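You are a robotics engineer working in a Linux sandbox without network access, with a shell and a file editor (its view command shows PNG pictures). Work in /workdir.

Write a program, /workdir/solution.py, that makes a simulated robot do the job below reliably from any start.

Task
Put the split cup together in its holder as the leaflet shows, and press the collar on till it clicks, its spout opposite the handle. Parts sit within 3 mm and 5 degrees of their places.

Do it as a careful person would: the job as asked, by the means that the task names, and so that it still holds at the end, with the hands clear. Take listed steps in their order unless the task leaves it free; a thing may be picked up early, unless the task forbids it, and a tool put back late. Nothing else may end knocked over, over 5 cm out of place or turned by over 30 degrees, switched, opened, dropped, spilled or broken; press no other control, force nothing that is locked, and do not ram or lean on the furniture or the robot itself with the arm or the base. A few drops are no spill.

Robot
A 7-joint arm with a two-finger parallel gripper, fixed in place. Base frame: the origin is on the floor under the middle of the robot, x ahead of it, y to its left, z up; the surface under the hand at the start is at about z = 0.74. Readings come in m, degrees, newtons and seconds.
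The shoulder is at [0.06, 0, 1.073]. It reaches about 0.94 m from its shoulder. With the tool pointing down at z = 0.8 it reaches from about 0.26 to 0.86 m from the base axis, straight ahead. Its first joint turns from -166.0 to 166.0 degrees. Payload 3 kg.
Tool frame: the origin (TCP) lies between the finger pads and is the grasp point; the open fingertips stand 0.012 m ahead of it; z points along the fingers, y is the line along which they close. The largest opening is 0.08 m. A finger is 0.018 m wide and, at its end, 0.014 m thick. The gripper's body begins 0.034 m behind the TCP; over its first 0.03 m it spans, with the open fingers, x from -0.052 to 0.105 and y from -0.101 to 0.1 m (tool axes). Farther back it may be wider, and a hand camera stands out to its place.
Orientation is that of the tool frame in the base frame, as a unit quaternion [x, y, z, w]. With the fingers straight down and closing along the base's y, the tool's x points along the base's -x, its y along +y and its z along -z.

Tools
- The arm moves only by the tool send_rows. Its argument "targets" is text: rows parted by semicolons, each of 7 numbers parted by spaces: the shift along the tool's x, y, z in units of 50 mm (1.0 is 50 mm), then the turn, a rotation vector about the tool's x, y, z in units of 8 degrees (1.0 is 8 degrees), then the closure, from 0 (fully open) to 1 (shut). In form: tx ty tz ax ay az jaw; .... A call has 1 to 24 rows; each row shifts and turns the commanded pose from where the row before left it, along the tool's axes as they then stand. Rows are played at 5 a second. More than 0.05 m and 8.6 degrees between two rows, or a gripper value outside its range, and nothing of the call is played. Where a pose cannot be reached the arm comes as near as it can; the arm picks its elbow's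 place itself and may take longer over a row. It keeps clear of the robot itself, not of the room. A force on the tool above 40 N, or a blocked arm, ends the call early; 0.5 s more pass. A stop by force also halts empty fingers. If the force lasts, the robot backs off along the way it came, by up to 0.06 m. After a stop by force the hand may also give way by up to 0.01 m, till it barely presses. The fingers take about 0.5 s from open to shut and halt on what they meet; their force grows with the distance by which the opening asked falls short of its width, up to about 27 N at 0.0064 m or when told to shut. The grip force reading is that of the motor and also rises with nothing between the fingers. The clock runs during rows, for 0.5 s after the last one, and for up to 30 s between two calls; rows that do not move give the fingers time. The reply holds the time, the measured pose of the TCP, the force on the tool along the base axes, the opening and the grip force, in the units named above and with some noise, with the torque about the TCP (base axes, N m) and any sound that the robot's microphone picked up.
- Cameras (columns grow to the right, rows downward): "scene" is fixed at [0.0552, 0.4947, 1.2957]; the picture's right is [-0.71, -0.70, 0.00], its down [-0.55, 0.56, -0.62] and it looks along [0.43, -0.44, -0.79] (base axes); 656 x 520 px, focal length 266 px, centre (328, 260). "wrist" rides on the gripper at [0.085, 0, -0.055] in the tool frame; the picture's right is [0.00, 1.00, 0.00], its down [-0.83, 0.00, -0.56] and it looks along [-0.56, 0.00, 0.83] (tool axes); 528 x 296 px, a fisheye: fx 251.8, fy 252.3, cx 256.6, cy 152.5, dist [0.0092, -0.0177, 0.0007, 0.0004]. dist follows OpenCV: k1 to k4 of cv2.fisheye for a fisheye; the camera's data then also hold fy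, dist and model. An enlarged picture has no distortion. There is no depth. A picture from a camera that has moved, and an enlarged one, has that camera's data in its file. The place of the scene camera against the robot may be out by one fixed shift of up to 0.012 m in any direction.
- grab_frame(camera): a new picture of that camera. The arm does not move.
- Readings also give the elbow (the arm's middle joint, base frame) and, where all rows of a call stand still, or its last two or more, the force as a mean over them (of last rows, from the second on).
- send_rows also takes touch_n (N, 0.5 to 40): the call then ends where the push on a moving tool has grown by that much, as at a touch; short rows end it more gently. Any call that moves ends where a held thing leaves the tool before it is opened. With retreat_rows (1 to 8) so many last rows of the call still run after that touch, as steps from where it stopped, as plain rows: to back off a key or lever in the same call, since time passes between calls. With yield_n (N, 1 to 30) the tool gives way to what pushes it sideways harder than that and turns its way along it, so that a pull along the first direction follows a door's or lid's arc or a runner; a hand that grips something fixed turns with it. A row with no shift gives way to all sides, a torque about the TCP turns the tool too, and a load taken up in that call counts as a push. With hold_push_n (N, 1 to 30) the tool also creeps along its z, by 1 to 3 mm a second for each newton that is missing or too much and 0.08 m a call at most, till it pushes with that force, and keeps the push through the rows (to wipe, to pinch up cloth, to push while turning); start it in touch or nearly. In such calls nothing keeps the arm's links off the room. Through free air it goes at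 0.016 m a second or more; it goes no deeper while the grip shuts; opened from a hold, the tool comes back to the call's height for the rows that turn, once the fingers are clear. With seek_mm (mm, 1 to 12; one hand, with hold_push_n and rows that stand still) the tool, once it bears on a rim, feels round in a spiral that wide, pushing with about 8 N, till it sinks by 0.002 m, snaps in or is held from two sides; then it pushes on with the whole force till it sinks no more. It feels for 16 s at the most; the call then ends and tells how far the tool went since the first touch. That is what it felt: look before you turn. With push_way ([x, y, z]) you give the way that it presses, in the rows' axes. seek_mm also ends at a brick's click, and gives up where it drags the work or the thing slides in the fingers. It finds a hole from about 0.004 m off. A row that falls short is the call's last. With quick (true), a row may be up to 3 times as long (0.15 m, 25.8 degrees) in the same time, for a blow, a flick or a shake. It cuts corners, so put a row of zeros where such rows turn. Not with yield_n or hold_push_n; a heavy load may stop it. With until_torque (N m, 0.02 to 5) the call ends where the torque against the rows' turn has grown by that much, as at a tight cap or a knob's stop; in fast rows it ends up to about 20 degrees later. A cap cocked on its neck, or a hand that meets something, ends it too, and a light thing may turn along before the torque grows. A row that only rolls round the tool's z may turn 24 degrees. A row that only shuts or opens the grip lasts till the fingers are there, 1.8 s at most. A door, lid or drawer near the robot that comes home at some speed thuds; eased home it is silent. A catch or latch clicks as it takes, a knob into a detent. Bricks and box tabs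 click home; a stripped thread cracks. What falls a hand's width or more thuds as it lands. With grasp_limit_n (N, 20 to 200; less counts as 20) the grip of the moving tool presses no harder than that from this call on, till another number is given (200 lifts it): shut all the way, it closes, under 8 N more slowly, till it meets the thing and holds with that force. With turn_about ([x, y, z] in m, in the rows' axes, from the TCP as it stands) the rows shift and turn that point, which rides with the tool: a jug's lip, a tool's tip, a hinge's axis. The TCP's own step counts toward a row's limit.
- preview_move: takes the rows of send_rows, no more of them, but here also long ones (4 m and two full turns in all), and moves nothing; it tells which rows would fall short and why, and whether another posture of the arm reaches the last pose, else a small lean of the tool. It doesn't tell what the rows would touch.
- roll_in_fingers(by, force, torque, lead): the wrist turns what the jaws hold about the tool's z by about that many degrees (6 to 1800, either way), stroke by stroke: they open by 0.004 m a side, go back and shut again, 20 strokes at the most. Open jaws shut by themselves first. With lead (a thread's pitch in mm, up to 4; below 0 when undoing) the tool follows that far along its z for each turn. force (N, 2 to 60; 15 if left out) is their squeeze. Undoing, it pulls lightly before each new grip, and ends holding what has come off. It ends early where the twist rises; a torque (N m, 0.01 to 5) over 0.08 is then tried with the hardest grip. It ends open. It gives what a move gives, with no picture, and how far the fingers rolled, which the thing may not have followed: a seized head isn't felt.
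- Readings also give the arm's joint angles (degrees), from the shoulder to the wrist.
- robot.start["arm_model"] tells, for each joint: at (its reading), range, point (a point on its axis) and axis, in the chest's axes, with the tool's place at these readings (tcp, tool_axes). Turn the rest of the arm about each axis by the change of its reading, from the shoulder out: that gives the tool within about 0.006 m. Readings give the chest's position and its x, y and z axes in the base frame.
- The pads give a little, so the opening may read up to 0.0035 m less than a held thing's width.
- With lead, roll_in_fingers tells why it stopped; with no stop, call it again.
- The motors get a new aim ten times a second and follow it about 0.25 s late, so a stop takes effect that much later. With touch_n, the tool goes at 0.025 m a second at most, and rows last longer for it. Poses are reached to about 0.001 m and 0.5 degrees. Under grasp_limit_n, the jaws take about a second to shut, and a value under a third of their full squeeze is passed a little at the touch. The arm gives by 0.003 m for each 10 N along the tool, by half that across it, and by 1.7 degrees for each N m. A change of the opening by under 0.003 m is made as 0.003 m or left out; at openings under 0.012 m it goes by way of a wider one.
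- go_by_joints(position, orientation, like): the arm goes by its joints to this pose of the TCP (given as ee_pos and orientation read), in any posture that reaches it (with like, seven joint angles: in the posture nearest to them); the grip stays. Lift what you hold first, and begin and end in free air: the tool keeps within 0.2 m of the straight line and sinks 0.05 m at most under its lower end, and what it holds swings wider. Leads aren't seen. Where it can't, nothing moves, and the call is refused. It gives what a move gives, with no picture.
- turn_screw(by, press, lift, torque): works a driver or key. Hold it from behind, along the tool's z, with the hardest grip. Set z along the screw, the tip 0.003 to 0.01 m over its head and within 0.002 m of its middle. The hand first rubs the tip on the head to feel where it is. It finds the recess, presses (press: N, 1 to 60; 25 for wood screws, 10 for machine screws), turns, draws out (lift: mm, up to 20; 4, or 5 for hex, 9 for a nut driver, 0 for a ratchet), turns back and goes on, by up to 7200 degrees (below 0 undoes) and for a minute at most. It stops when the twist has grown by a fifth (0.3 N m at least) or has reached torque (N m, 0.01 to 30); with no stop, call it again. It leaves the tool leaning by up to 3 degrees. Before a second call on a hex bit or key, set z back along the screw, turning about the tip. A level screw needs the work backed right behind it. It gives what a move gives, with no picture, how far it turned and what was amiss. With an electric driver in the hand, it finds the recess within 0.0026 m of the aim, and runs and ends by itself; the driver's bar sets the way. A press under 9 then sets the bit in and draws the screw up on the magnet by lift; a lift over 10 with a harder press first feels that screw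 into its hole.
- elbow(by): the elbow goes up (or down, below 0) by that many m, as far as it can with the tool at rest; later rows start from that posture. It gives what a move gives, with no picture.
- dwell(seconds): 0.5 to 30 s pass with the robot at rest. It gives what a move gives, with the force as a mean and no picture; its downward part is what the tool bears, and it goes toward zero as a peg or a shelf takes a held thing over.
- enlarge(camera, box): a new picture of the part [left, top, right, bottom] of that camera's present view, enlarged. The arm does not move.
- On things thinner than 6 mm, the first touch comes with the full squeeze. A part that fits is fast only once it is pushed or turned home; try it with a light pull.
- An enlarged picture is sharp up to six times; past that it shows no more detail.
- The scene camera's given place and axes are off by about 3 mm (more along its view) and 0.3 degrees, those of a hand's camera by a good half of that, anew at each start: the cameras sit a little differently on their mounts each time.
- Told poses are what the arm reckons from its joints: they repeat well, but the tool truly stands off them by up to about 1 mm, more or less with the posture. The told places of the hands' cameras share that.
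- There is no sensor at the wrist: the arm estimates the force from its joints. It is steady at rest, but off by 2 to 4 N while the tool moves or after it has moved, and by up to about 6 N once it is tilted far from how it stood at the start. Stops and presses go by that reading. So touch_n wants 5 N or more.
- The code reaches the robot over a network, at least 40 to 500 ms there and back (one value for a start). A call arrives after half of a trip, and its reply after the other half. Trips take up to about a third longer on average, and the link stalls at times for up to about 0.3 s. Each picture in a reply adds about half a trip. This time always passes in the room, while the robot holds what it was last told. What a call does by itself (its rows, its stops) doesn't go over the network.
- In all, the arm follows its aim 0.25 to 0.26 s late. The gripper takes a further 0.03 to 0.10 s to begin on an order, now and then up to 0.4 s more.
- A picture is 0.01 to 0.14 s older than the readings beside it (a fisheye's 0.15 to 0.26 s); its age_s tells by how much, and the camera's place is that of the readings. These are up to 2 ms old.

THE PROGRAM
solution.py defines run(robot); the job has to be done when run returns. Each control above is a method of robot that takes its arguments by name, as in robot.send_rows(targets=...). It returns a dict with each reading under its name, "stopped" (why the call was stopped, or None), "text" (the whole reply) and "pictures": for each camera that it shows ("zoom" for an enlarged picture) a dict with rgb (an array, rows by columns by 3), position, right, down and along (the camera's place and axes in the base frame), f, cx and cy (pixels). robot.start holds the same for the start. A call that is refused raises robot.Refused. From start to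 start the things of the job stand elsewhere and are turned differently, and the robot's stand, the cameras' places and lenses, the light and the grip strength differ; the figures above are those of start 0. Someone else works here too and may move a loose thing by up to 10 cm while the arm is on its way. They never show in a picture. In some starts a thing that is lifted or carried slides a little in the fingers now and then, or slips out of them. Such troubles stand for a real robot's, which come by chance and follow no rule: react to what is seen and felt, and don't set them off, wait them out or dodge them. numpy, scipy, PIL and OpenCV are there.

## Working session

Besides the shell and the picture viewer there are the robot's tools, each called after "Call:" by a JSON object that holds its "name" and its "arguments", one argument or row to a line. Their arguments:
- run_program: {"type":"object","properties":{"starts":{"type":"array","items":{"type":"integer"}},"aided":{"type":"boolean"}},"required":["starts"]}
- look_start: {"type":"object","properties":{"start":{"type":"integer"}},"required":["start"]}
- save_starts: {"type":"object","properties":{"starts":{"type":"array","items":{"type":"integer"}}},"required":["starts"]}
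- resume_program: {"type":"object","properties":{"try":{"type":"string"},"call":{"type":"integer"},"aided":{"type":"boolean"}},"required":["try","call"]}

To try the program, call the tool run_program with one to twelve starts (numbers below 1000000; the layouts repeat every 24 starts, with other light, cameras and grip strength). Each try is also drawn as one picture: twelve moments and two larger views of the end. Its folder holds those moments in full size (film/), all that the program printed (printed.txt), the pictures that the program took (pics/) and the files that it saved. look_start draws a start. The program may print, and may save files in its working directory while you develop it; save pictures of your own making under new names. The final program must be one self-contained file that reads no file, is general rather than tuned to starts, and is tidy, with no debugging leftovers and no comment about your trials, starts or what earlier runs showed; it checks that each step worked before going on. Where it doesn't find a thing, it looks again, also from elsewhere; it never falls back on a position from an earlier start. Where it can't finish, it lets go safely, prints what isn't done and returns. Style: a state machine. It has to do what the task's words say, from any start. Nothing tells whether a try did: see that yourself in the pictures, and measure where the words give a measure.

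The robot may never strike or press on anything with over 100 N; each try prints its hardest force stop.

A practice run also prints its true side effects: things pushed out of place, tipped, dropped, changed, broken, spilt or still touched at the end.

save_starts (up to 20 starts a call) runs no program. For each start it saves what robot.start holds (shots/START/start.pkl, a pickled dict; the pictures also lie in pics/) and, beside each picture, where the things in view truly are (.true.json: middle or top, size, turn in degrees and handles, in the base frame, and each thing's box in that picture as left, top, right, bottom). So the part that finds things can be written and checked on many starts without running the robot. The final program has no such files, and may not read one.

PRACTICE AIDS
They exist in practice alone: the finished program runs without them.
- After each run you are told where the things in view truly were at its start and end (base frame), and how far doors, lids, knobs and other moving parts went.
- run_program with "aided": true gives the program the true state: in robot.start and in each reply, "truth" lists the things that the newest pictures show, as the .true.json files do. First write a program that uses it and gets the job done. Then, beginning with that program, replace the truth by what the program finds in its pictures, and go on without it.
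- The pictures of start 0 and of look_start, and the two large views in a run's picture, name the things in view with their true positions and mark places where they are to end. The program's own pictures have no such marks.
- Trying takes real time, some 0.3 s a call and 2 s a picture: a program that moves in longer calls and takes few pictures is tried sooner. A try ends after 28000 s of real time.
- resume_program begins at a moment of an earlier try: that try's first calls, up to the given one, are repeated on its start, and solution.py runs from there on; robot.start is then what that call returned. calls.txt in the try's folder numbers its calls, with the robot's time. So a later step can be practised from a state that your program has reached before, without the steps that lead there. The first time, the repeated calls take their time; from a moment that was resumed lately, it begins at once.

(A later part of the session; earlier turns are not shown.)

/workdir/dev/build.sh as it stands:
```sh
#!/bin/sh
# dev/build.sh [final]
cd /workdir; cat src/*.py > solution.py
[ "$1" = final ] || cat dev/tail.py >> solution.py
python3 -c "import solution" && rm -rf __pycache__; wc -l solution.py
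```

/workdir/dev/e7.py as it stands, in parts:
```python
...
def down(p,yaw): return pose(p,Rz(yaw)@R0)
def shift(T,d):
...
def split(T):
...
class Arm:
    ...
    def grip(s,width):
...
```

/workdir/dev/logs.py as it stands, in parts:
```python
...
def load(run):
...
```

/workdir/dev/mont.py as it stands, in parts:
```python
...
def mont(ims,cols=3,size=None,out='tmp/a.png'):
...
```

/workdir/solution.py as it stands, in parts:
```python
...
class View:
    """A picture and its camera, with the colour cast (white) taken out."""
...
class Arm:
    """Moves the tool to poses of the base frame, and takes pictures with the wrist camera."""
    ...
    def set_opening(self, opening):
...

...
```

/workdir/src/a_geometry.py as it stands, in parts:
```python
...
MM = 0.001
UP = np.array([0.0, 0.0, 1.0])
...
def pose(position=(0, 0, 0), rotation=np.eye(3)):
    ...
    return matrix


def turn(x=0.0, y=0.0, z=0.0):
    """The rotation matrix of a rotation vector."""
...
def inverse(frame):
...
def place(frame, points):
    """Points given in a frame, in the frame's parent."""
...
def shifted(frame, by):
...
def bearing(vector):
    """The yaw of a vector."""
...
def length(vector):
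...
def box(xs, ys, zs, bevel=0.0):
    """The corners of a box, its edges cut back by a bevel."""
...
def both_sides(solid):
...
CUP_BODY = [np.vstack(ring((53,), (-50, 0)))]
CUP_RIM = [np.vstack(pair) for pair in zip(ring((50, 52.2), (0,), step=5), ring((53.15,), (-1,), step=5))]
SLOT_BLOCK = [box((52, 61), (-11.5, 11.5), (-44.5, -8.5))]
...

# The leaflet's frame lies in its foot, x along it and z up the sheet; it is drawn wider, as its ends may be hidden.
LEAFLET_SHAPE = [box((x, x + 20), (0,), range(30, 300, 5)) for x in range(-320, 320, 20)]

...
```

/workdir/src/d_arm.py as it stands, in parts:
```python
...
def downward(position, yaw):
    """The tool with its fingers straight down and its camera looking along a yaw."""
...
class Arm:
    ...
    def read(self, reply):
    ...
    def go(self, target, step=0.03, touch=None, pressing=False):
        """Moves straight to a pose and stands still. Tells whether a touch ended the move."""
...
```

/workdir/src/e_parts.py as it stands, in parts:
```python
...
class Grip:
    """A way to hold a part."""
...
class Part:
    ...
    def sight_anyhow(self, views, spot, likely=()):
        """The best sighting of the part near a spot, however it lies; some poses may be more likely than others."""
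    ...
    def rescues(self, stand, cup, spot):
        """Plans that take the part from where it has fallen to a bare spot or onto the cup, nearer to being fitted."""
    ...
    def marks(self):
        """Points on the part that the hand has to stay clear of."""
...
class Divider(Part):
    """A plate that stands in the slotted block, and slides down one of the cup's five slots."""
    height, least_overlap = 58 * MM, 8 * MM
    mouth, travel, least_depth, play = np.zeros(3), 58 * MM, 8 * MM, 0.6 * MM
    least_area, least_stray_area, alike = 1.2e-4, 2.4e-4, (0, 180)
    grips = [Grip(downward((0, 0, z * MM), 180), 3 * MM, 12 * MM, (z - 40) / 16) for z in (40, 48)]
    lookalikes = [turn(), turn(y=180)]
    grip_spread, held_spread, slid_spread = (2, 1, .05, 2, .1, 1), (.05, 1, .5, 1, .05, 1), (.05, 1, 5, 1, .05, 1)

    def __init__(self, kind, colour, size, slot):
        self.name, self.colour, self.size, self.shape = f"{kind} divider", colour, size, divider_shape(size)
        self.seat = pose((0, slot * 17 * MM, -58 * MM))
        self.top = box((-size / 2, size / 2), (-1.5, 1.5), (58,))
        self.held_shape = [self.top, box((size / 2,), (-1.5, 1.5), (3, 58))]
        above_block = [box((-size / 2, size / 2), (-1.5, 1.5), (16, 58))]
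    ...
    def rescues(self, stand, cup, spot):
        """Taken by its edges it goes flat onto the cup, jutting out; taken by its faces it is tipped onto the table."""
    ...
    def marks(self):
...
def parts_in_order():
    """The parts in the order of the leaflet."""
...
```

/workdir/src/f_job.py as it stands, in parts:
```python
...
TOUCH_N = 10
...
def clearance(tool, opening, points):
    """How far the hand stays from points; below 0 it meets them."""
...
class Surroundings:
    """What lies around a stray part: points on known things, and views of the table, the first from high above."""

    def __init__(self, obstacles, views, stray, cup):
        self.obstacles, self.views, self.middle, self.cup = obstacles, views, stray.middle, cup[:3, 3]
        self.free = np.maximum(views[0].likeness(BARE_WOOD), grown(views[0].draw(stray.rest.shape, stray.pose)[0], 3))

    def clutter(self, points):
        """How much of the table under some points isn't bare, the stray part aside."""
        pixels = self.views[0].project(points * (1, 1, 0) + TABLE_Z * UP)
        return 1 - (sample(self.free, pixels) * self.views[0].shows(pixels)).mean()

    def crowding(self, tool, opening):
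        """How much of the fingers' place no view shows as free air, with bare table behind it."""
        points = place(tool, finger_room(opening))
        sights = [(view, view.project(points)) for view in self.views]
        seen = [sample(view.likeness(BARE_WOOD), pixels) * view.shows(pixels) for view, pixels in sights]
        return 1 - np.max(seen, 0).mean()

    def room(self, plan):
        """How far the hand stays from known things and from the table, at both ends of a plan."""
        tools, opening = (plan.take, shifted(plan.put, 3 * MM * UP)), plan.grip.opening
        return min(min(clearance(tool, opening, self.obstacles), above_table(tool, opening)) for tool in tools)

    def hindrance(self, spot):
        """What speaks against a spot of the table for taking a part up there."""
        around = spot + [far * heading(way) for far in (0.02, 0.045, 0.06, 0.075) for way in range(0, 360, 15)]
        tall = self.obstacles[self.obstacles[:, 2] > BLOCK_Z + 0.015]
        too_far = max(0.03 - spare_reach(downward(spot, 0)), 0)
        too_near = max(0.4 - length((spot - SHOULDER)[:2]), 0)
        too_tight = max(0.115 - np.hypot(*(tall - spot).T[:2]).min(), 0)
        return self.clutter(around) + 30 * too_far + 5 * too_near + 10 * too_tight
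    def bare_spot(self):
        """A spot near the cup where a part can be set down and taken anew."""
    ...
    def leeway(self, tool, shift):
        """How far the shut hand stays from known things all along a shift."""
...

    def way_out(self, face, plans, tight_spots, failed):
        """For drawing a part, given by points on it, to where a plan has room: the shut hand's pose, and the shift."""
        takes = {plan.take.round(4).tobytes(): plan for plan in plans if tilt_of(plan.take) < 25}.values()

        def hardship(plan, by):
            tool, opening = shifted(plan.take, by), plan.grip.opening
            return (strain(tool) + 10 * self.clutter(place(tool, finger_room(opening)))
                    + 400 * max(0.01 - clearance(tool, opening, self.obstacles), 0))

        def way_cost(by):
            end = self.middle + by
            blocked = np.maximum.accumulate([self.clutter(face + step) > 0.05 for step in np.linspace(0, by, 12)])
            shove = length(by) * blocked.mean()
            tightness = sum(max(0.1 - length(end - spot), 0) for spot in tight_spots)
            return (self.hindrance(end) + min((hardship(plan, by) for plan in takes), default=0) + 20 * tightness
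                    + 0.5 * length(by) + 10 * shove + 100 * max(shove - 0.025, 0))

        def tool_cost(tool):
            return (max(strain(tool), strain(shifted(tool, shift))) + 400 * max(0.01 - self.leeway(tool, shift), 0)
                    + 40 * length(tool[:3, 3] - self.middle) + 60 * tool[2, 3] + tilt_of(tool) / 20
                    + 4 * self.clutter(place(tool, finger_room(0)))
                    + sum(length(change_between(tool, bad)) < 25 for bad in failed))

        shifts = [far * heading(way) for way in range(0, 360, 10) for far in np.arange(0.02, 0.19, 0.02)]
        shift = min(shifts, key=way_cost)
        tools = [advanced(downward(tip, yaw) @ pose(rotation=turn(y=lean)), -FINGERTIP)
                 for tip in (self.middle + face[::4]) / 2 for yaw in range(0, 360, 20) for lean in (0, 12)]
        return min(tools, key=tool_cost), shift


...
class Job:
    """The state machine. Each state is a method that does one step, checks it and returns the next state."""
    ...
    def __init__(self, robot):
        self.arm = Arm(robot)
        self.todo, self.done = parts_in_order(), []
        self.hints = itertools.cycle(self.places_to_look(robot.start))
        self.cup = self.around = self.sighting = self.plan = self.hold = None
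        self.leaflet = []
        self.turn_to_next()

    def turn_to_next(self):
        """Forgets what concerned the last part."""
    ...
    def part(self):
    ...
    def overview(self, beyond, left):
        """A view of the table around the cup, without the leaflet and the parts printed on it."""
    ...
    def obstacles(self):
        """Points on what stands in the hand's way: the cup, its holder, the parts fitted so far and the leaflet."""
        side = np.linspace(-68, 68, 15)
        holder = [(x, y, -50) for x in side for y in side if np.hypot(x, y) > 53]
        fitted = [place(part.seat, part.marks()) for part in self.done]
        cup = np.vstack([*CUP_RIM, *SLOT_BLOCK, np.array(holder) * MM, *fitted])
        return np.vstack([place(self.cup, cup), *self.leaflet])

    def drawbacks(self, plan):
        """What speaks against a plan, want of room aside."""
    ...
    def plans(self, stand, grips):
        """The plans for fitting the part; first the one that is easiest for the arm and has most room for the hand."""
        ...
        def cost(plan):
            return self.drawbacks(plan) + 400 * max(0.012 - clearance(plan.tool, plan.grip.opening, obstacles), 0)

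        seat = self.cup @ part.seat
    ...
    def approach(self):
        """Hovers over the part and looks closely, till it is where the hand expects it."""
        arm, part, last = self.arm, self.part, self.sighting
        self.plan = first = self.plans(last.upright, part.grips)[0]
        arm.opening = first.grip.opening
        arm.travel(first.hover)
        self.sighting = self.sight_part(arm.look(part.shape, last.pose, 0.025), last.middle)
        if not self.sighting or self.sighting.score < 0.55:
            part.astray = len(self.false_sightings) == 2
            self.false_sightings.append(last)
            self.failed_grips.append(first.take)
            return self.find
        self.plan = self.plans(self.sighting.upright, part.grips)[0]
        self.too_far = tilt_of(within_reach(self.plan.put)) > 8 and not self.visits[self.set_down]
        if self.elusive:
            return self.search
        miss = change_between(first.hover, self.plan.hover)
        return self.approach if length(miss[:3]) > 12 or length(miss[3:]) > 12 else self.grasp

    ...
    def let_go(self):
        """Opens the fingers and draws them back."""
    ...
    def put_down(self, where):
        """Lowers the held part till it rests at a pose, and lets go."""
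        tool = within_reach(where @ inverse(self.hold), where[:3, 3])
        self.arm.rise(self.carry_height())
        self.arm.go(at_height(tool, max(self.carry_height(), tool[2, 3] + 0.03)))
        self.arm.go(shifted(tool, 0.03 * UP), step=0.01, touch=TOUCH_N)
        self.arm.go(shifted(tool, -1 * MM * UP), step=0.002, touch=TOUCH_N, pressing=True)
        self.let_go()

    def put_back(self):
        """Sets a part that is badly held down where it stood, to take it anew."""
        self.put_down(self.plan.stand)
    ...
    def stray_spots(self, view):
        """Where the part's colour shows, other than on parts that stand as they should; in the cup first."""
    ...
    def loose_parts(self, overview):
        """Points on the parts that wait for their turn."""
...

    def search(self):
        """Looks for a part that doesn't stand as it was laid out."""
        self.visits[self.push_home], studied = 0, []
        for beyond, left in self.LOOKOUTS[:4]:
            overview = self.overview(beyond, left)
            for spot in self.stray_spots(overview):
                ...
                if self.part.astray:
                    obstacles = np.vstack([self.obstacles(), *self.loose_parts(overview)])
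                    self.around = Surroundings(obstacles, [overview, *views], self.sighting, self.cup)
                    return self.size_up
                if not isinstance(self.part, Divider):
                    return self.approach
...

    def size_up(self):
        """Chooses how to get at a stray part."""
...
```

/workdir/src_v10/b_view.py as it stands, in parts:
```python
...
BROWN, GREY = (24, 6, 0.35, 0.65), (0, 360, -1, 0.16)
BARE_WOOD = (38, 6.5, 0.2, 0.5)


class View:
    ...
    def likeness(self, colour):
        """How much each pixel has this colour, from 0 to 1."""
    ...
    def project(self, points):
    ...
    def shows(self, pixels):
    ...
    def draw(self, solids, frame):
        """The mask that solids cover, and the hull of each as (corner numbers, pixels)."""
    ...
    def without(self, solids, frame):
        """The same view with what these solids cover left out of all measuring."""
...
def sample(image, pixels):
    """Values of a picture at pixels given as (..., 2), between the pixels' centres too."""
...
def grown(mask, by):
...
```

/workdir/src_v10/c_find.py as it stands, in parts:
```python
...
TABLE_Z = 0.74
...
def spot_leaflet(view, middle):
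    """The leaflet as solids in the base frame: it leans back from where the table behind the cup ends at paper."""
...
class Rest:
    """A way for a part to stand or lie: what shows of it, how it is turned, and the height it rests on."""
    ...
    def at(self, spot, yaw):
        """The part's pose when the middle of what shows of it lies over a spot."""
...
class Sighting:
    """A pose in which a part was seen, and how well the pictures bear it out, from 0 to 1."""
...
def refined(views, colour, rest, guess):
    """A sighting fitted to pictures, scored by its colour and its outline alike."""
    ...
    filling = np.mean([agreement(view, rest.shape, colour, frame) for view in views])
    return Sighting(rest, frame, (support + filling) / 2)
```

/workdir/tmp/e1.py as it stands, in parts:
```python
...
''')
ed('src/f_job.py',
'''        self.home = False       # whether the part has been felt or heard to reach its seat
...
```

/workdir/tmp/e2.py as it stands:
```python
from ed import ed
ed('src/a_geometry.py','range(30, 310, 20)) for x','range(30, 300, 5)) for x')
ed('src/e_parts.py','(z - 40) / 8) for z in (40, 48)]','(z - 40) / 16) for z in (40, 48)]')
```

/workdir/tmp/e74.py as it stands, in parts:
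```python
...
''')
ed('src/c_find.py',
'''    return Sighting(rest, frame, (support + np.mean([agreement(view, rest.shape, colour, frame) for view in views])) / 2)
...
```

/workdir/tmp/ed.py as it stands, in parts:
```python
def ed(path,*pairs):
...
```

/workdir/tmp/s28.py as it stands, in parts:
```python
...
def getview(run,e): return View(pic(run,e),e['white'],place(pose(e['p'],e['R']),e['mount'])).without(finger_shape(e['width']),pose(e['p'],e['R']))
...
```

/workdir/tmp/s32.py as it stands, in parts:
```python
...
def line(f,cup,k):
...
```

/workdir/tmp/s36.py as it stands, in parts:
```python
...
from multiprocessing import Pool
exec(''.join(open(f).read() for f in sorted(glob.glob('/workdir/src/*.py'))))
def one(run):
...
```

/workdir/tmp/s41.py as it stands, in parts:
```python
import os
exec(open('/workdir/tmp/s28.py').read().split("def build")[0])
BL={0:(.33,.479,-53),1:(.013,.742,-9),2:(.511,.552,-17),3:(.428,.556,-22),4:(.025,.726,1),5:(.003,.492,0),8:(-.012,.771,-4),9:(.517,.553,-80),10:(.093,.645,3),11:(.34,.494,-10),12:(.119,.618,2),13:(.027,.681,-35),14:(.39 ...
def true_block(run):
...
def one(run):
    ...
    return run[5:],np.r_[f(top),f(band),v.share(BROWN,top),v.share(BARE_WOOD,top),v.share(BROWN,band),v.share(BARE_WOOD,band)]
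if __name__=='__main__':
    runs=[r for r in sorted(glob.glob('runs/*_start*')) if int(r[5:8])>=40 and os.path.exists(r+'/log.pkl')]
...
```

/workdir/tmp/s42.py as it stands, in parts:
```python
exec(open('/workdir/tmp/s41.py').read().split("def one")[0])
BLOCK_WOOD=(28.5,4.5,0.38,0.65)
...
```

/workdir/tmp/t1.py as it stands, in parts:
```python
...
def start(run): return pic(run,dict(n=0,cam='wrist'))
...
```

```bash
cd /workdir; cp -r src src_v11; cd tmp; cat > e3.py <<'E'
from ed import ed
ed('src/a_geometry.py',
'''
# The leaflet's frame lies''','''HOLDER_SHAPE = [box(np.linspace(-68, 68, 15), np.linspace(-68, 68, 15), (-68, -50))]

# The slotted block's frame lies in the middle of its foot, x along its slots.
BLOCK_SHAPE = [box(range(-40, 41, 10), range(-80, 81, 10), (0, 22))]

# The leaflet's frame lies''')
ed('src/b_view.py',
'''BARE_WOOD = (38, 6.5, 0.2, 0.5)
''','''BARE_WOOD, BLOCK_WOOD = (38, 6.5, 0.2, 0.5), (28.5, 4.5, 0.38, 0.65)
''')
ed('src/c_find.py',
'''    return Sighting(rest, frame, (support + filling) / 2)
''','''    return Sighting(rest, frame, (support + filling) / 2)


def spot_block(view, slot):
    """The pose of the slotted block, from that of a divider which stood in one of its five slots."""
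    rest = Rest(BLOCK_SHAPE, np.eye(3), TABLE_Z, spread=(8, 8, 0.1, 0.1, 0.1, 8))
    guesses = [rest.at(place(slot, (0, aside * MM, 0)), bearing(slot[:3, 0])) for aside in range(-64, 65, 32)]
    return max((refined([view], BLOCK_WOOD, rest, guess) for guess in guesses), key=lambda one: one.score).pose
''')
ed('src/e_parts.py',
'''    grips = [Grip(downward((0, 0, z * MM), 180), 3 * MM, 12 * MM, (z - 40) / 16) for z in (40, 48)]
''','''    grips = [Grip(downward((0, 0, z * MM), 180), 3 * MM, 12 * MM, risk) for z, risk in ((40, 0), (48, 0.5), (53, 2.5))]
''')
ed('src/f_job.py',
'''    """What lies around a stray part: points on known things, and views of the table, the first from high above."""

    def __init__(self, obstacles, views, stray, cup):
        self.obstacles, self.views, self.middle, self.cup = obstacles, views, stray.middle, cup[:3, 3]
        self.free = np.maximum(views[0].likeness(BARE_WOOD), grown(views[0].draw(stray.rest.shape, stray.pose)[0], 3))

    def clutter(self, points):
        """How much of the table under some points isn't bare, the stray part aside."""
        pixels = self.views[0].project(points * (1, 1, 0) + TABLE_Z * UP)
        return 1 - (sample(self.free, pixels) * self.views[0].shows(pixels)).mean()
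''','''    """What lies around a stray part: points on known things, and views of the table, the first from high above."""

    def __init__(self, obstacles, views, stray, cup, slot):
        def cover(solids, frame):
            return grown(views[0].draw(solids, frame)[0], 3)

        self.views, self.middle, self.cup = views, stray.middle, cup[:3, 3]
        self.kerbs = [(HOLDER_SHAPE, cup)]
        if slot is not None:
            self.kerbs.append((BLOCK_SHAPE, spot_block(views[0].without(CUP_BODY + HOLDER_SHAPE, cup), slot)))
        self.obstacles = np.vstack([obstacles, *(place(frame, solids[0]) for solids, frame in self.kerbs[1:])])
        self.free = np.maximum(views[0].likeness(BARE_WOOD), cover(stray.rest.shape, stray.pose))
        self.known = np.max([self.free, cover(CUP_BODY, cup), *(cover(*kerb) for kerb in self.kerbs)], 0)

    def table_share(self, mask, points):
        """How much of the table under some points a mask of the first view covers."""
        pixels = self.views[0].project(points * (1, 1, 0) + TABLE_Z * UP)
        return (sample(mask, pixels) * self.views[0].shows(pixels)).mean()

    def clutter(self, points):
        """How much of the table under some points isn't bare, the stray part aside."""
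        return 1 - self.table_share(self.free, points)
''',
'''    def way_out(self''','''    def shove(self, face, by):
        """How far a part, given by points on it, would run into other things in the course of a shift."""
        way = face + np.linspace(0, by, 12)[:, None]
        blocked = np.maximum.accumulate([self.table_share(self.known, points) < 0.95 for points in way])
        depths = [length(by) * blocked.mean() / 2]
        for (solid,), frame in self.kerbs:
            inside = solid.max(0) - place(inverse(frame), way) * (0, 0, 1) - abs(place(inverse(frame), way)) * (1, 1, 0)
            depth = np.maximum(inside[..., :2].min(-1), 0) * (inside[..., 2] > 2 * MM)
            depths.append(depth.max() - depth[0].max())
        return sum(depths)

    def way_out(self''',
'''            end = self.middle + by
            blocked = np.maximum.accumulate([self.clutter(face + step) > 0.05 for step in np.linspace(0, by, 12)])
            shove = length(by) * blocked.mean()
''','''            end, shove = self.middle + by, self.shove(face, by)
''',
'''+ 0.5 * length(by) + 10 * shove + 100 * max(shove - 0.025, 0))''','''+ 0.5 * length(by) + 60 * shove + 1000 * max(shove - 0.012, 0))''',
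'''        self.cup = self.around = self.sighting = self.plan = self.hold = None
''','''        self.cup = self.slot = self.around = self.sighting = self.plan = self.hold = None
''',
'''            return self.drawbacks(plan) + 400 * max(0.012 - clearance(plan.tool, plan.grip.opening, obstacles), 0)
''','''            room = clearance(plan.tool, plan.grip.opening, obstacles)
            return self.drawbacks(plan) + 400 * max(0.012 - room, 0) + 1000 * max(-room, 0)
''',
'''        self.plan = self.plans(self.sighting.upright, part.grips)[0]
        self.too_far''','''        if isinstance(part, Divider):
            self.slot = self.sighting.upright
        self.plan = self.plans(self.sighting.upright, part.grips)[0]
        self.too_far''',
'''Surroundings(obstacles, [overview, *views], self.sighting, self.cup)''','''Surroundings(obstacles, [overview, *views], self.sighting, self.cup, self.slot)''',
'''        side = np.linspace(-68, 68, 15)
        holder = [(x, y, -50) for x in side for y in side if np.hypot(x, y) > 53]
        fitted = [place(part.seat, part.marks()) for part in self.done]
        cup = np.vstack([*CUP_RIM, *SLOT_BLOCK, np.array(holder) * MM, *fitted])
''','''        holder = [point for point in HOLDER_SHAPE[0] if length(point[:2]) > 53 * MM]
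        fitted = [place(part.seat, part.marks()) for part in self.done]
        cup = np.vstack([*CUP_RIM, *SLOT_BLOCK, *holder, *fitted])
''',
'''touch=TOUCH_N, pressing=True)
        self.let_go()

    def put_back''','''touch=TOUCH_N, pressing=True)
        self.arm.go(shifted(self.arm.tool, 0.5 * MM * UP))
        self.let_go()

    def put_back''')
E
python3 e3.py; cd ..; cat > tmp/s44.py <<'E'
import os
exec(open('/workdir/tmp/s41.py').read().split("def one")[0].replace("/workdir/src/","/workdir/src/"))
import types
CASES=[(r,0,k) for r,_,k in CASES]+[('110_start483',0,2),('110_start483',2,4),('110_start483',3,4),('110_start483',13,4),('110_start475',0,0),('110_start484',1,1)]
def build(c):
    run,nth,k=c; run='runs/'+run; L=load(run)
    S=[i for i,e in enumerate(L) if e['tag'].startswith('search') and e['cam']=='wrist']; i=S[nth]
    T=L[i:i+4]; j=Job.__new__(Job); P=parts_in_order(); j.arm=types.SimpleNamespace(tool=pose(T[-1]['p'],T[-1]['R']))
    if run.endswith('483') and nth: P=[P[0],P[1],P[3],P[4],P[2],P[5],P[6]]
    j.todo,j.done=P[k:],P[:k]; j.cup=T[0]['cup']; j.turn_to_next()
    e=[e for e in L if e['tag'].startswith('survey')][-1]; j.leaflet=spot_leaflet(getview(run,e),j.cup[:3,3])
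    over=getview(run,T[0]).without(j.leaflet,pose()); spot=j.stray_spots(over)[0]; mid=j.cup[:3,3]
    views=[getview(run,e) for e in T[1:]]; views=[v.without(CUP_BODY,j.cup) if (spot-mid)[:2]@(v.origin-mid)[:2]<0 else v for v in views]
    j.sighting=j.part.sight_anyhow(views,spot); lp=j.loose_parts(over)
    B=true_block(run)
    if B is None: B={7:pose((.44,.41,.74),turn(z=-45))}.get(int(run.split('start')[1])%24)
    return dict(run=run,T=T,k=k,cup=j.cup,pose=j.sighting.pose,score=j.sighting.score,loose=lp,spot=spot,leaflet=j.leaflet,B=B,order=[parts_in_order()[0].name]and[(p.name,p.seat) for p in P])
if __name__=='__main__':
    with Pool() as p: R=p.map(build,CASES,1)
    pickle.dump(R,open('tmp/hemmed2.pkl','wb')); print([(r['run'][5:],round(r['score'],2),r['B'] is None) for r in R])
E
time OMP_NUM_THREADS=1 python3 tmp/s44.py; cat dev/mont.py; grep -h 'sight' runs/079_start31/out.txt | head -4
```

```text
[('079_start28', np.float64(0.83), False), ('079_start31', np.float64(0.92), False), ('082_start62', np.float64(0.83), False), ('082_start70', np.float64(0.86), False), ('100_start461', np.float64(0.78), False), ('076_start26', np.float64(0.82), False), ('079_start25', np.float64(0.83), False), ('079_start26', np.float64(0.89), False), ('079_start37', np.float64(0.9), False), ('082_start37', np.float64(0.86), False), ('082_start49', np.float64(0.77), False), ('082_start65', np.float64(0.76), False), ('098_start438', np.float64(0.86), True), ('110_start483', np.float64(0.89), False), ('110_start483', np.float64(0.87), False), ('110_start483', np.float64(0.92), False), ('110_start483', np.float64(0.9), False), ('110_start475', np.float64(0.86), False), ('110_start484', np.float64(0.9), False)]
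import sys,pickle,cv2,numpy as np
def mont(ims,cols=3,size=None,out='tmp/a.png'):
    if size: ims=[cv2.resize(i,None,fx=size/max(i.shape[:2]),fy=size/max(i.shape[:2]),interpolation=cv2.INTER_CUBIC if size>max(i.shape[:2]) else cv2.INTER_AREA) for i in ims]
    h=max(i.shape[0] for i in ims);w=max(i.shape[1] for i in ims)
    ims=[np.pad(i,((0,h-i.shape[0]),(0,w-i.shape[1]),(0,0))) for i in ims]
    while len(ims)%cols: ims.append(np.zeros_like(ims[0]))
    cv2.imwrite('/workdir/'+out,np.vstack([np.hstack(ims[i:i+cols]) for i in range(0,len(ims),cols)])[:,:,::-1])
if __name__=='__main__':
    L=pickle.load(open(sys.argv[1]+'/log.pkl','rb'))
    idx=eval(sys.argv[2]); ims=[]
    for i in idx:
        im=L[i]['rgb'].copy(); cv2.putText(im,f"{i} {L[i].get('tag','')}",(4,18),0,0.6,(255,0,0),2); ims.append(im)
    mont(ims,int(sys.argv[3]),int(sys.argv[4]) if len(sys.argv)>4 else None)
   sight t2 n92 [496.0, 464.0, 783.0] 100.0 0.85
   sight t0 n90 [498.0, 467.0, 775.0] 100.0 0.79
   sight t87 n177 [375.0, 373.0, 741.0] -170.0 0.92
   sight t1 n89 [372.0, 445.0, 783.0] 100.0 0.77
real	0m45.190s
user	1m20.362s
sys	0m2.077s
```

```bash
cd /workdir; cat > tmp/s45.py <<'E'
import os,types,time
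exec(open('/workdir/tmp/s41.py').read().split("def one")[0])
R=pickle.load(open('tmp/hemmed2.pkl','rb'))
def one(r):
    run,T,k=r['run'],r['T'],r['k']; j=Job.__new__(Job); P=parts_in_order(); j.arm=types.SimpleNamespace(tool=pose(T[-1]['p'],T[-1]['R']))
    if run.endswith('483') and k==4: P=[P[0],P[1],P[3],P[4],P[2],P[5],P[6]]
    j.todo,j.done=P[k:],P[:k]; j.cup=r['cup']; j.turn_to_next(); j.leaflet=r['leaflet']; part=j.part
    m=re.findall(r'approach \w+ divider.*\n   sight \S+ \S+ \[(\S+), (\S+), \S+\] (\S+)',open(run+'/out.txt').read())[0]
    j.slot=pose((float(m[0])/1e3,float(m[1])/1e3,.746),turn(z=float(m[2])))
    over=getview(run,T[0]).without(j.leaflet,pose()); mid=j.cup[:3,3]; spot=r['spot']
    views=[getview(run,e) for e in T[1:]]; views=[v.without(CUP_BODY,j.cup) if (spot-mid)[:2]@(v.origin-mid)[:2]<0 else v for v in views]
    j.sighting=Sighting(replace(part.rest,shape=part.shape),r['pose'],r['score'])
    j.around=A=Surroundings(np.vstack([j.obstacles(),*r['loose']]),[over,*views],j.sighting,j.cup,j.slot)
    j.reachable=lambda p:True; t=time.process_time()
    nxt=j.size_up().__name__; t1=time.process_time()-t
    face=place(j.sighting.pose,part.marks()); plans=part.rescues(j.sighting.pose,j.cup,A.bare_spot())
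    tool,shift=A.way_out(face,plans,[],[]); t2=time.process_time()-t-t1
    im=cv2.resize(pic(run,T[0])['rgb'],None,fx=2,fy=2,interpolation=cv2.INTER_CUBIC)
    def poly(pts,c):
        h=cv2.convexHull((over.project(pts)*2+.5).astype(np.int32)); cv2.polylines(im,[h],True,c,1,cv2.LINE_AA)
    for solids,f in A.kerbs: poly(place(f,solids[0][solids[0][:,2]==solids[0][:,2].max()]),(0,0,255))
    poly(face,(255,255,255)); poly(face+shift,(255,0,0)); cv2.circle(im,tuple((over.project(tool[:3,3]+.012*tool[:3,2])*2).astype(int)),4,(255,0,255),-1)
    if nxt=='salvage':
        for f in both_sides(box((-9,9),(j.plan.grip.opening*500,j.plan.grip.opening*500+14),(12,))): poly(place(j.plan.take,f),(0,255,0))
    im=im[60:500,330:900].copy(); cv2.putText(im,'%s %s room %.0f shove %.0f lee %.0f'%(run[5:],nxt,1e3*A.room(j.plan),1e3*A.shove(face,shift),1e3*A.leeway(tool,shift)),(4,16),0,.55,(255,0,0),2)
    print(run,round(t1),round(t2)); return im
if __name__=='__main__':
    sel=[R[int(i)] for i in sys.argv[1:]] or R
    with Pool() as p: I=p.map(one,sel,1)
    mont(I,4,440)
E
time OMP_NUM_THREADS=1 python3 tmp/s45.py
```

```text
runs/079_start28 0 7
runs/082_start62 0 7
runs/076_start26 0 7
runs/079_start26 0 7
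runs/082_start37 0 7
runs/082_start65 0 8
runs/110_start483 0 7
runs/110_start483 0 7
runs/110_start475 0 7
runs/079_start31 0 7
runs/082_start70 0 4
runs/100_start461 0 7
runs/079_start25 0 7
runs/079_start37 0 7
runs/082_start49 0 7
runs/098_start438 0 7
runs/110_start483 0 7
runs/110_start483 0 7
runs/110_start484 0 7
real	1m12.502s
user	2m18.373s
sys	0m0.345s
```

View /workdir/tmp/a.png

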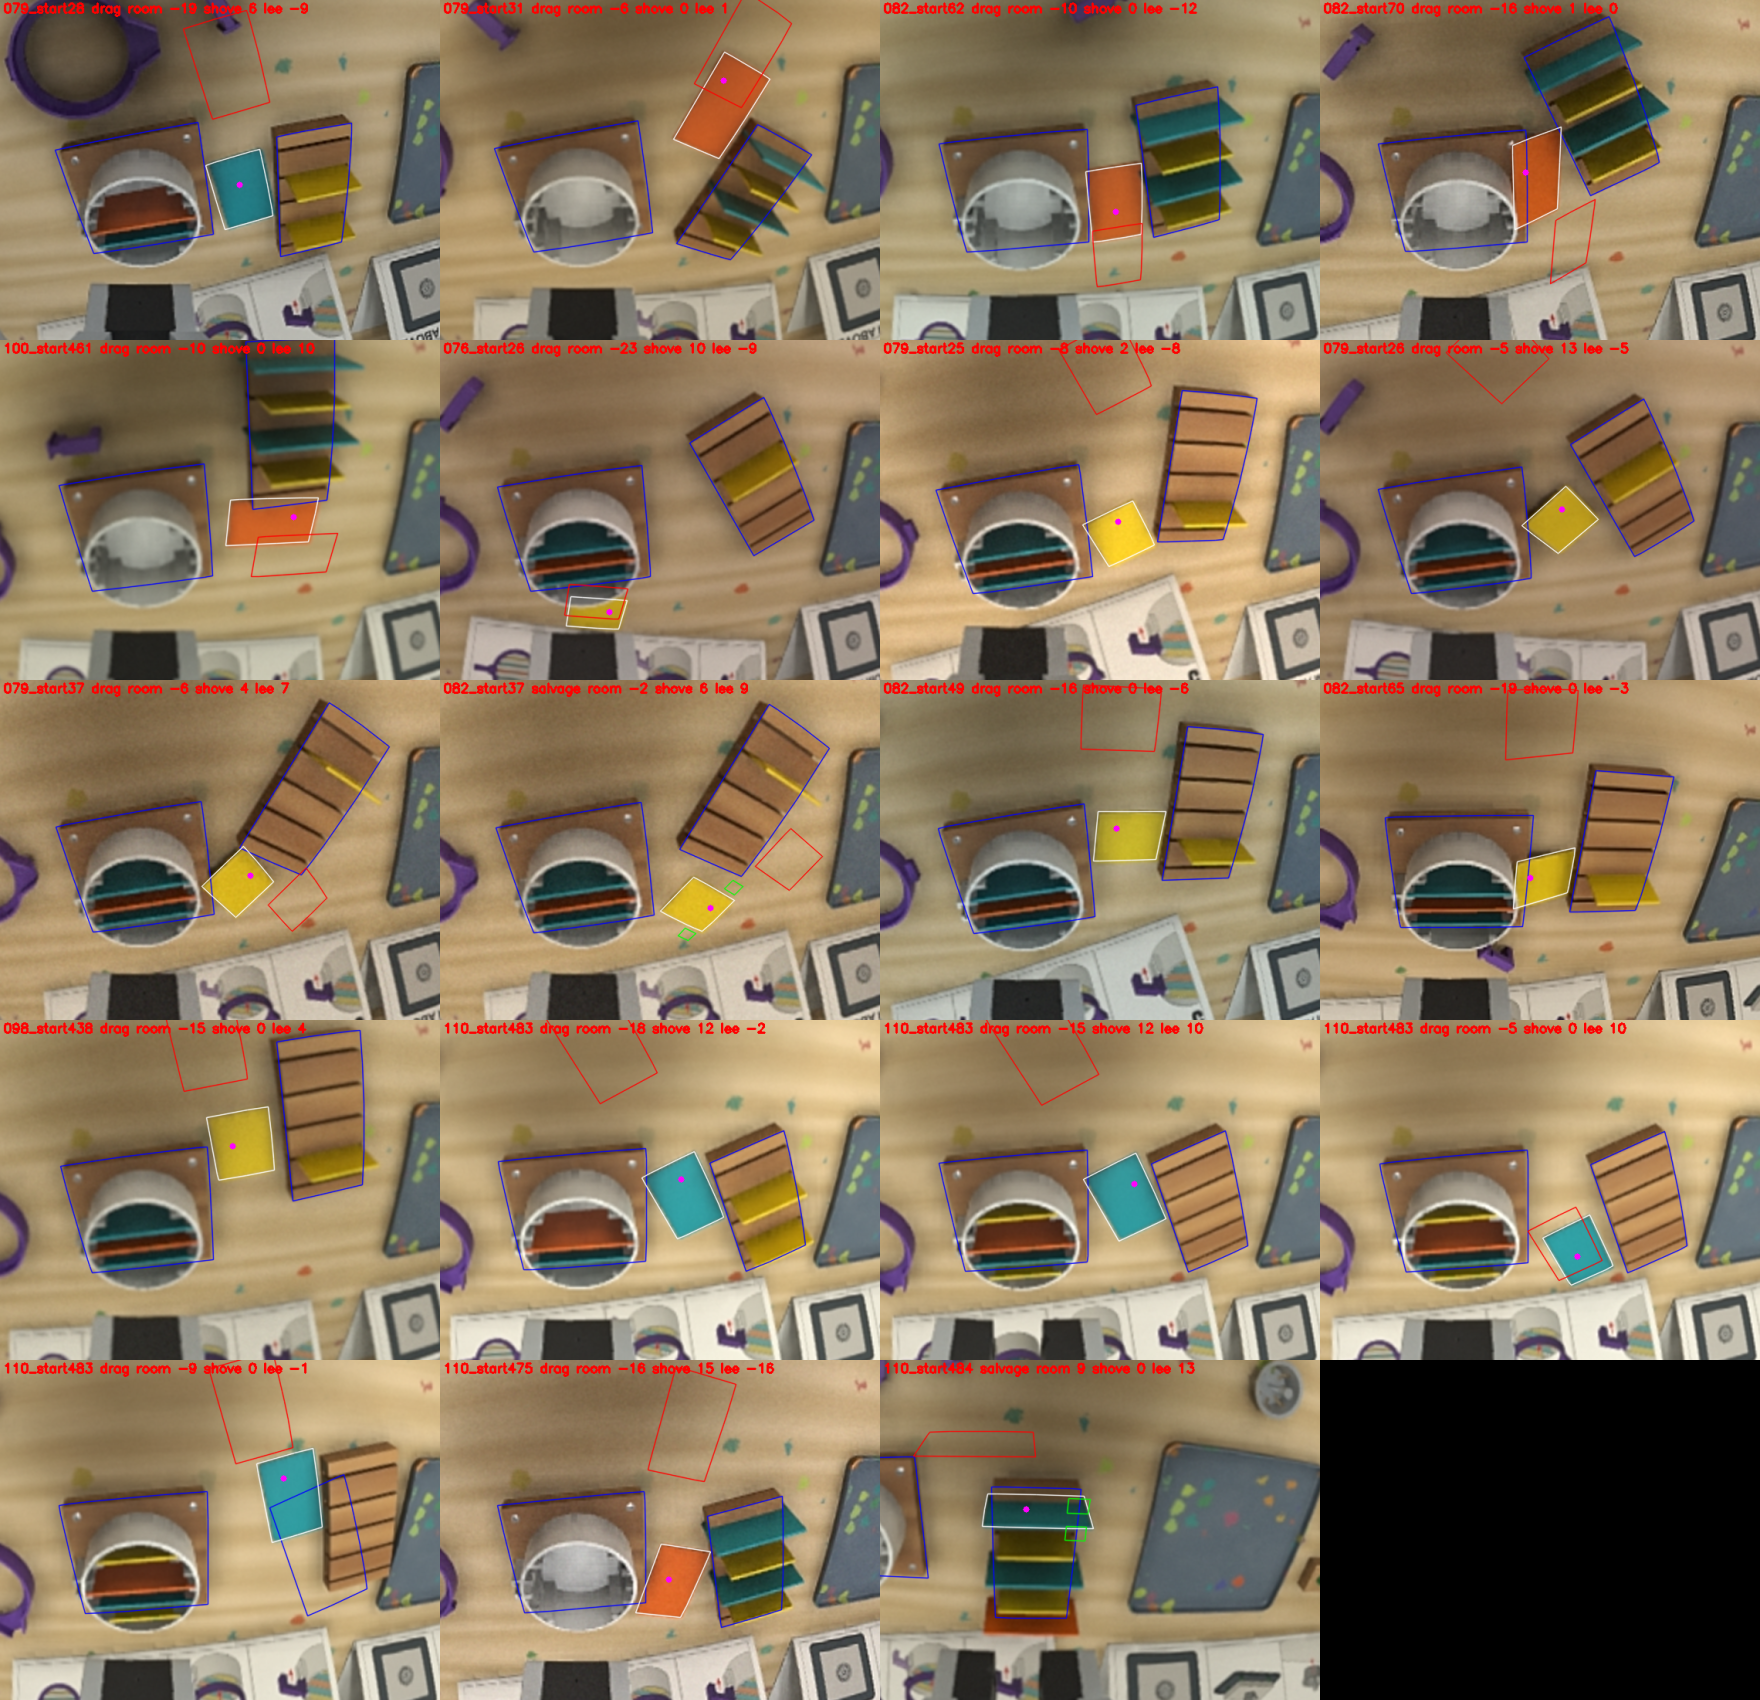

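```bash
cd /workdir/tmp; cat > e4.py <<'E'
from ed import ed
ed('src/f_job.py',
'''            inside = solid.max(0) - place(inverse(frame), way) * (0, 0, 1) - abs(place(inverse(frame), way)) * (1, 1, 0)
            depth = np.maximum(inside[..., :2].min(-1), 0) * (inside[..., 2] > 2 * MM)
            depths.append(depth.max() - depth[0].max())
''','''            local, corner = place(inverse(frame), way), solid.max(0)
            inside = (corner - abs(local))[..., :2].min(-1).clip(0) * (local[..., 2] < corner[2] - 2 * MM)
            depths.append(inside.max() - inside[0].max())
''',
'''    def __init__(self, obstacles, views, stray, cup, slot):''','''    def __init__(self, obstacles, views, stray, cup, block):''',
'''        self.views, self.middle, self.cup = views, stray.middle, cup[:3, 3]
        self.kerbs = [(HOLDER_SHAPE, cup)]
        if slot is not None:
            self.kerbs.append((BLOCK_SHAPE, spot_block(views[0].without(CUP_BODY + HOLDER_SHAPE, cup), slot)))
        self.obstacles = np.vstack([obstacles, *(place(frame, solids[0]) for solids, frame in self.kerbs[1:])])
''','''        self.obstacles, self.views, self.middle, self.cup = obstacles, views, stray.middle, cup[:3, 3]
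        self.kerbs = [(HOLDER_SHAPE, cup)]
        if block is not None:
            self.kerbs.append((BLOCK_SHAPE, block))
            self.obstacles = np.vstack([obstacles, place(block, *BLOCK_SHAPE)])
''',
'''                    obstacles = np.vstack([self.obstacles(), *self.loose_parts(overview)])
                    self.around = Surroundings(obstacles, [overview, *views], self.sighting, self.cup, self.slot)
                    return self.size_up
''','''                    self.around = self.surroundings(overview, views)
                    return self.size_up
''',
'''    def search(self):
''','''    def surroundings(self, overview, views):
        """What lies around the stray part that has just been sighted."""
        block = None
        if self.slot is not None:
            block = spot_block(overview.without(CUP_BODY + HOLDER_SHAPE, self.cup), self.slot)
            self.slot = self.slot if block is None else block
        obstacles = np.vstack([self.obstacles(), *self.loose_parts(overview)])
        return Surroundings(obstacles, [overview, *views], self.sighting, self.cup, block)

    def search(self):
''')
ed('src/c_find.py',
'''    """The pose of the slotted block, from that of a divider which stood in one of its five slots."""''',
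'''    """The pose of the slotted block, from where one of its five slots was last seen; or None."""''',
'''    return max((refined([view], BLOCK_WOOD, rest, guess) for guess in guesses), key=lambda one: one.score).pose
''','''    best = max((refined([view], BLOCK_WOOD, rest, guess) for guess in guesses), key=lambda sighting: sighting.score)
    return best.pose if best.score > 0.45 else None
''')
E
python3 e4.py; cd ..; cat src/*.py > solution.py; cat >> solution.py <<'E'

def run(robot):
    import pickle
    arm=Arm(robot); cam=robot.start['pictures']['scene']; V=View(cam,np.ones(3)); C=np.array(cam['position']); out=[]
    P=C+np.array([.33,-.2,-.12]); sight=(P-C)/length(P-C)
    side=np.cross(UP,sight); side/=length(side); down=np.cross(side,sight); down*=-np.sign(down[2])
    for name,x,opening in (('y1',side,0.0),('x1',sight,0.0),('x1o',sight,0.08),('y2',-side,0.0),('x2',-sight,0.0)):
        R=np.c_[x,np.cross(down,x),down]; T=pose(P+0.045*down,R); arm.opening=opening
        try: arm.go(T); arm.set_opening(opening)
        except Mishap as e: print(name,e); continue
        px=V.project(place(arm.tool,box((-110,110),(-110,110),(-110,20)))); c=V.project(P); 
        b=[int(max(c[0]-95,0)),int(max(c[1]-70,0)),int(c[0]+95),int(c[1]+70)]
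        p=robot.enlarge(camera='scene',box=b)['pictures']['zoom']; out.append((name,arm.tool,arm.width,{k:p[k] for k in p}))
    pickle.dump(out,open('hand.pkl','wb'))
E
```

```text
(no output)
```

Call:
{"name": "run_program", "arguments": {
  "starts": [0]
}}

```text
start 0: the program ran to its end; ended at 27 s after 16 calls; force stops 0; side effects: none; picture: runs/111_start0/film.png
truly, at the start (base frame, m): short divider middle [0.355, 0.499, 0.775], turned -53.0 degrees; medium divider middle [0.279, 0.44, 0.775], turned -53.0 degrees; long divider middle [0.381, 0.518, 0.775], turned -53.0 degrees; medium divider middle [0.33, 0.479, 0.775], turned -53.0 degrees; short divider middle [0.304, 0.46, 0.775], turned -53.0 degrees; slide-in handle middle [0.503, 0.245, 0.756], turned -30.0 degrees; spout collar middle [0.593, 0.287, 0.752], turned -47.0 degrees; split cup body middle [0.457, 0.373, 0.777], turned -45.0 degrees; slotted block middle [0.33, 0.479, 0.751], turned -53.0 degrees; split cup leaflet middle [0.648, 0.547, 0.873], turned -39.0 degrees; drip tray middle [0.182, 0.67, 0.747], turned -45.0 degrees; pouring strainer middle [0.058, 0.546, 0.757], turned -45.0 degrees
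truly, at the end (base frame, m): short divider middle [0.355, 0.499, 0.775], turned -53.0 degrees; medium divider middle [0.279, 0.44, 0.775], turned -53.0 degrees; long divider middle [0.381, 0.518, 0.775], turned -53.0 degrees; medium divider middle [0.33, 0.479, 0.775], turned -53.0 degrees; short divider middle [0.304, 0.46, 0.775], turned -53.0 degrees; slide-in handle middle [0.503, 0.245, 0.756], turned -30.0 degrees; spout collar middle [0.593, 0.287, 0.752], turned -47.0 degrees; split cup body middle [0.457, 0.373, 0.777], turned -45.0 degrees; slotted block middle [0.33, 0.479, 0.751], turned -53.0 degrees
```

```bash
cd /workdir; dev/build.sh; cat > tmp/s46.py <<'E'
exec(open('/workdir/tmp/s28.py').read().split("CASES")[0])
H=pickle.load(open(sorted(glob.glob('runs/*/hand.pkl'))[-1],'rb')); I=[]
for name,tool,w,p in H:
    v=View(p,np.ones(3)); k=800/p['rgb'].shape[1]; im=cv2.resize(p['rgb'],None,fx=k,fy=k,interpolation=cv2.INTER_CUBIC)
    ax=0 if name[0]=='y' else 1
    def pt(a,z):
        q=np.zeros(3); q[ax]=a; q[2]=z; return tuple(np.rint((v.project(place(tool,q*MM))+.5)*k).astype(int))
    for a in range(-120,121,20):
        cv2.line(im,pt(a,-100),pt(a,12),(255,0,0) if a==0 else (0,200,255),1); cv2.putText(im,str(a),pt(a-4,22),0,.4,(255,255,0),1)
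    for z in (12,0,-20,-34,-50,-64,-80,-100):
        cv2.line(im,pt(-120,z),pt(120,z),(0,200,255),1); cv2.putText(im,str(z),pt(120,z),0,.4,(255,255,0),1)
    cv2.putText(im,name,(4,20),0,.7,(255,0,0),2); I.append(im); print(name,p['rgb'].shape)
mont(I,2)
E
python3 tmp/s46.py
```

```text
1906 solution.py
y1 (520, 656, 3)
x1 (520, 656, 3)
x1o (520, 656, 3)
y2 (520, 656, 3)
x2 (520, 656, 3)
```

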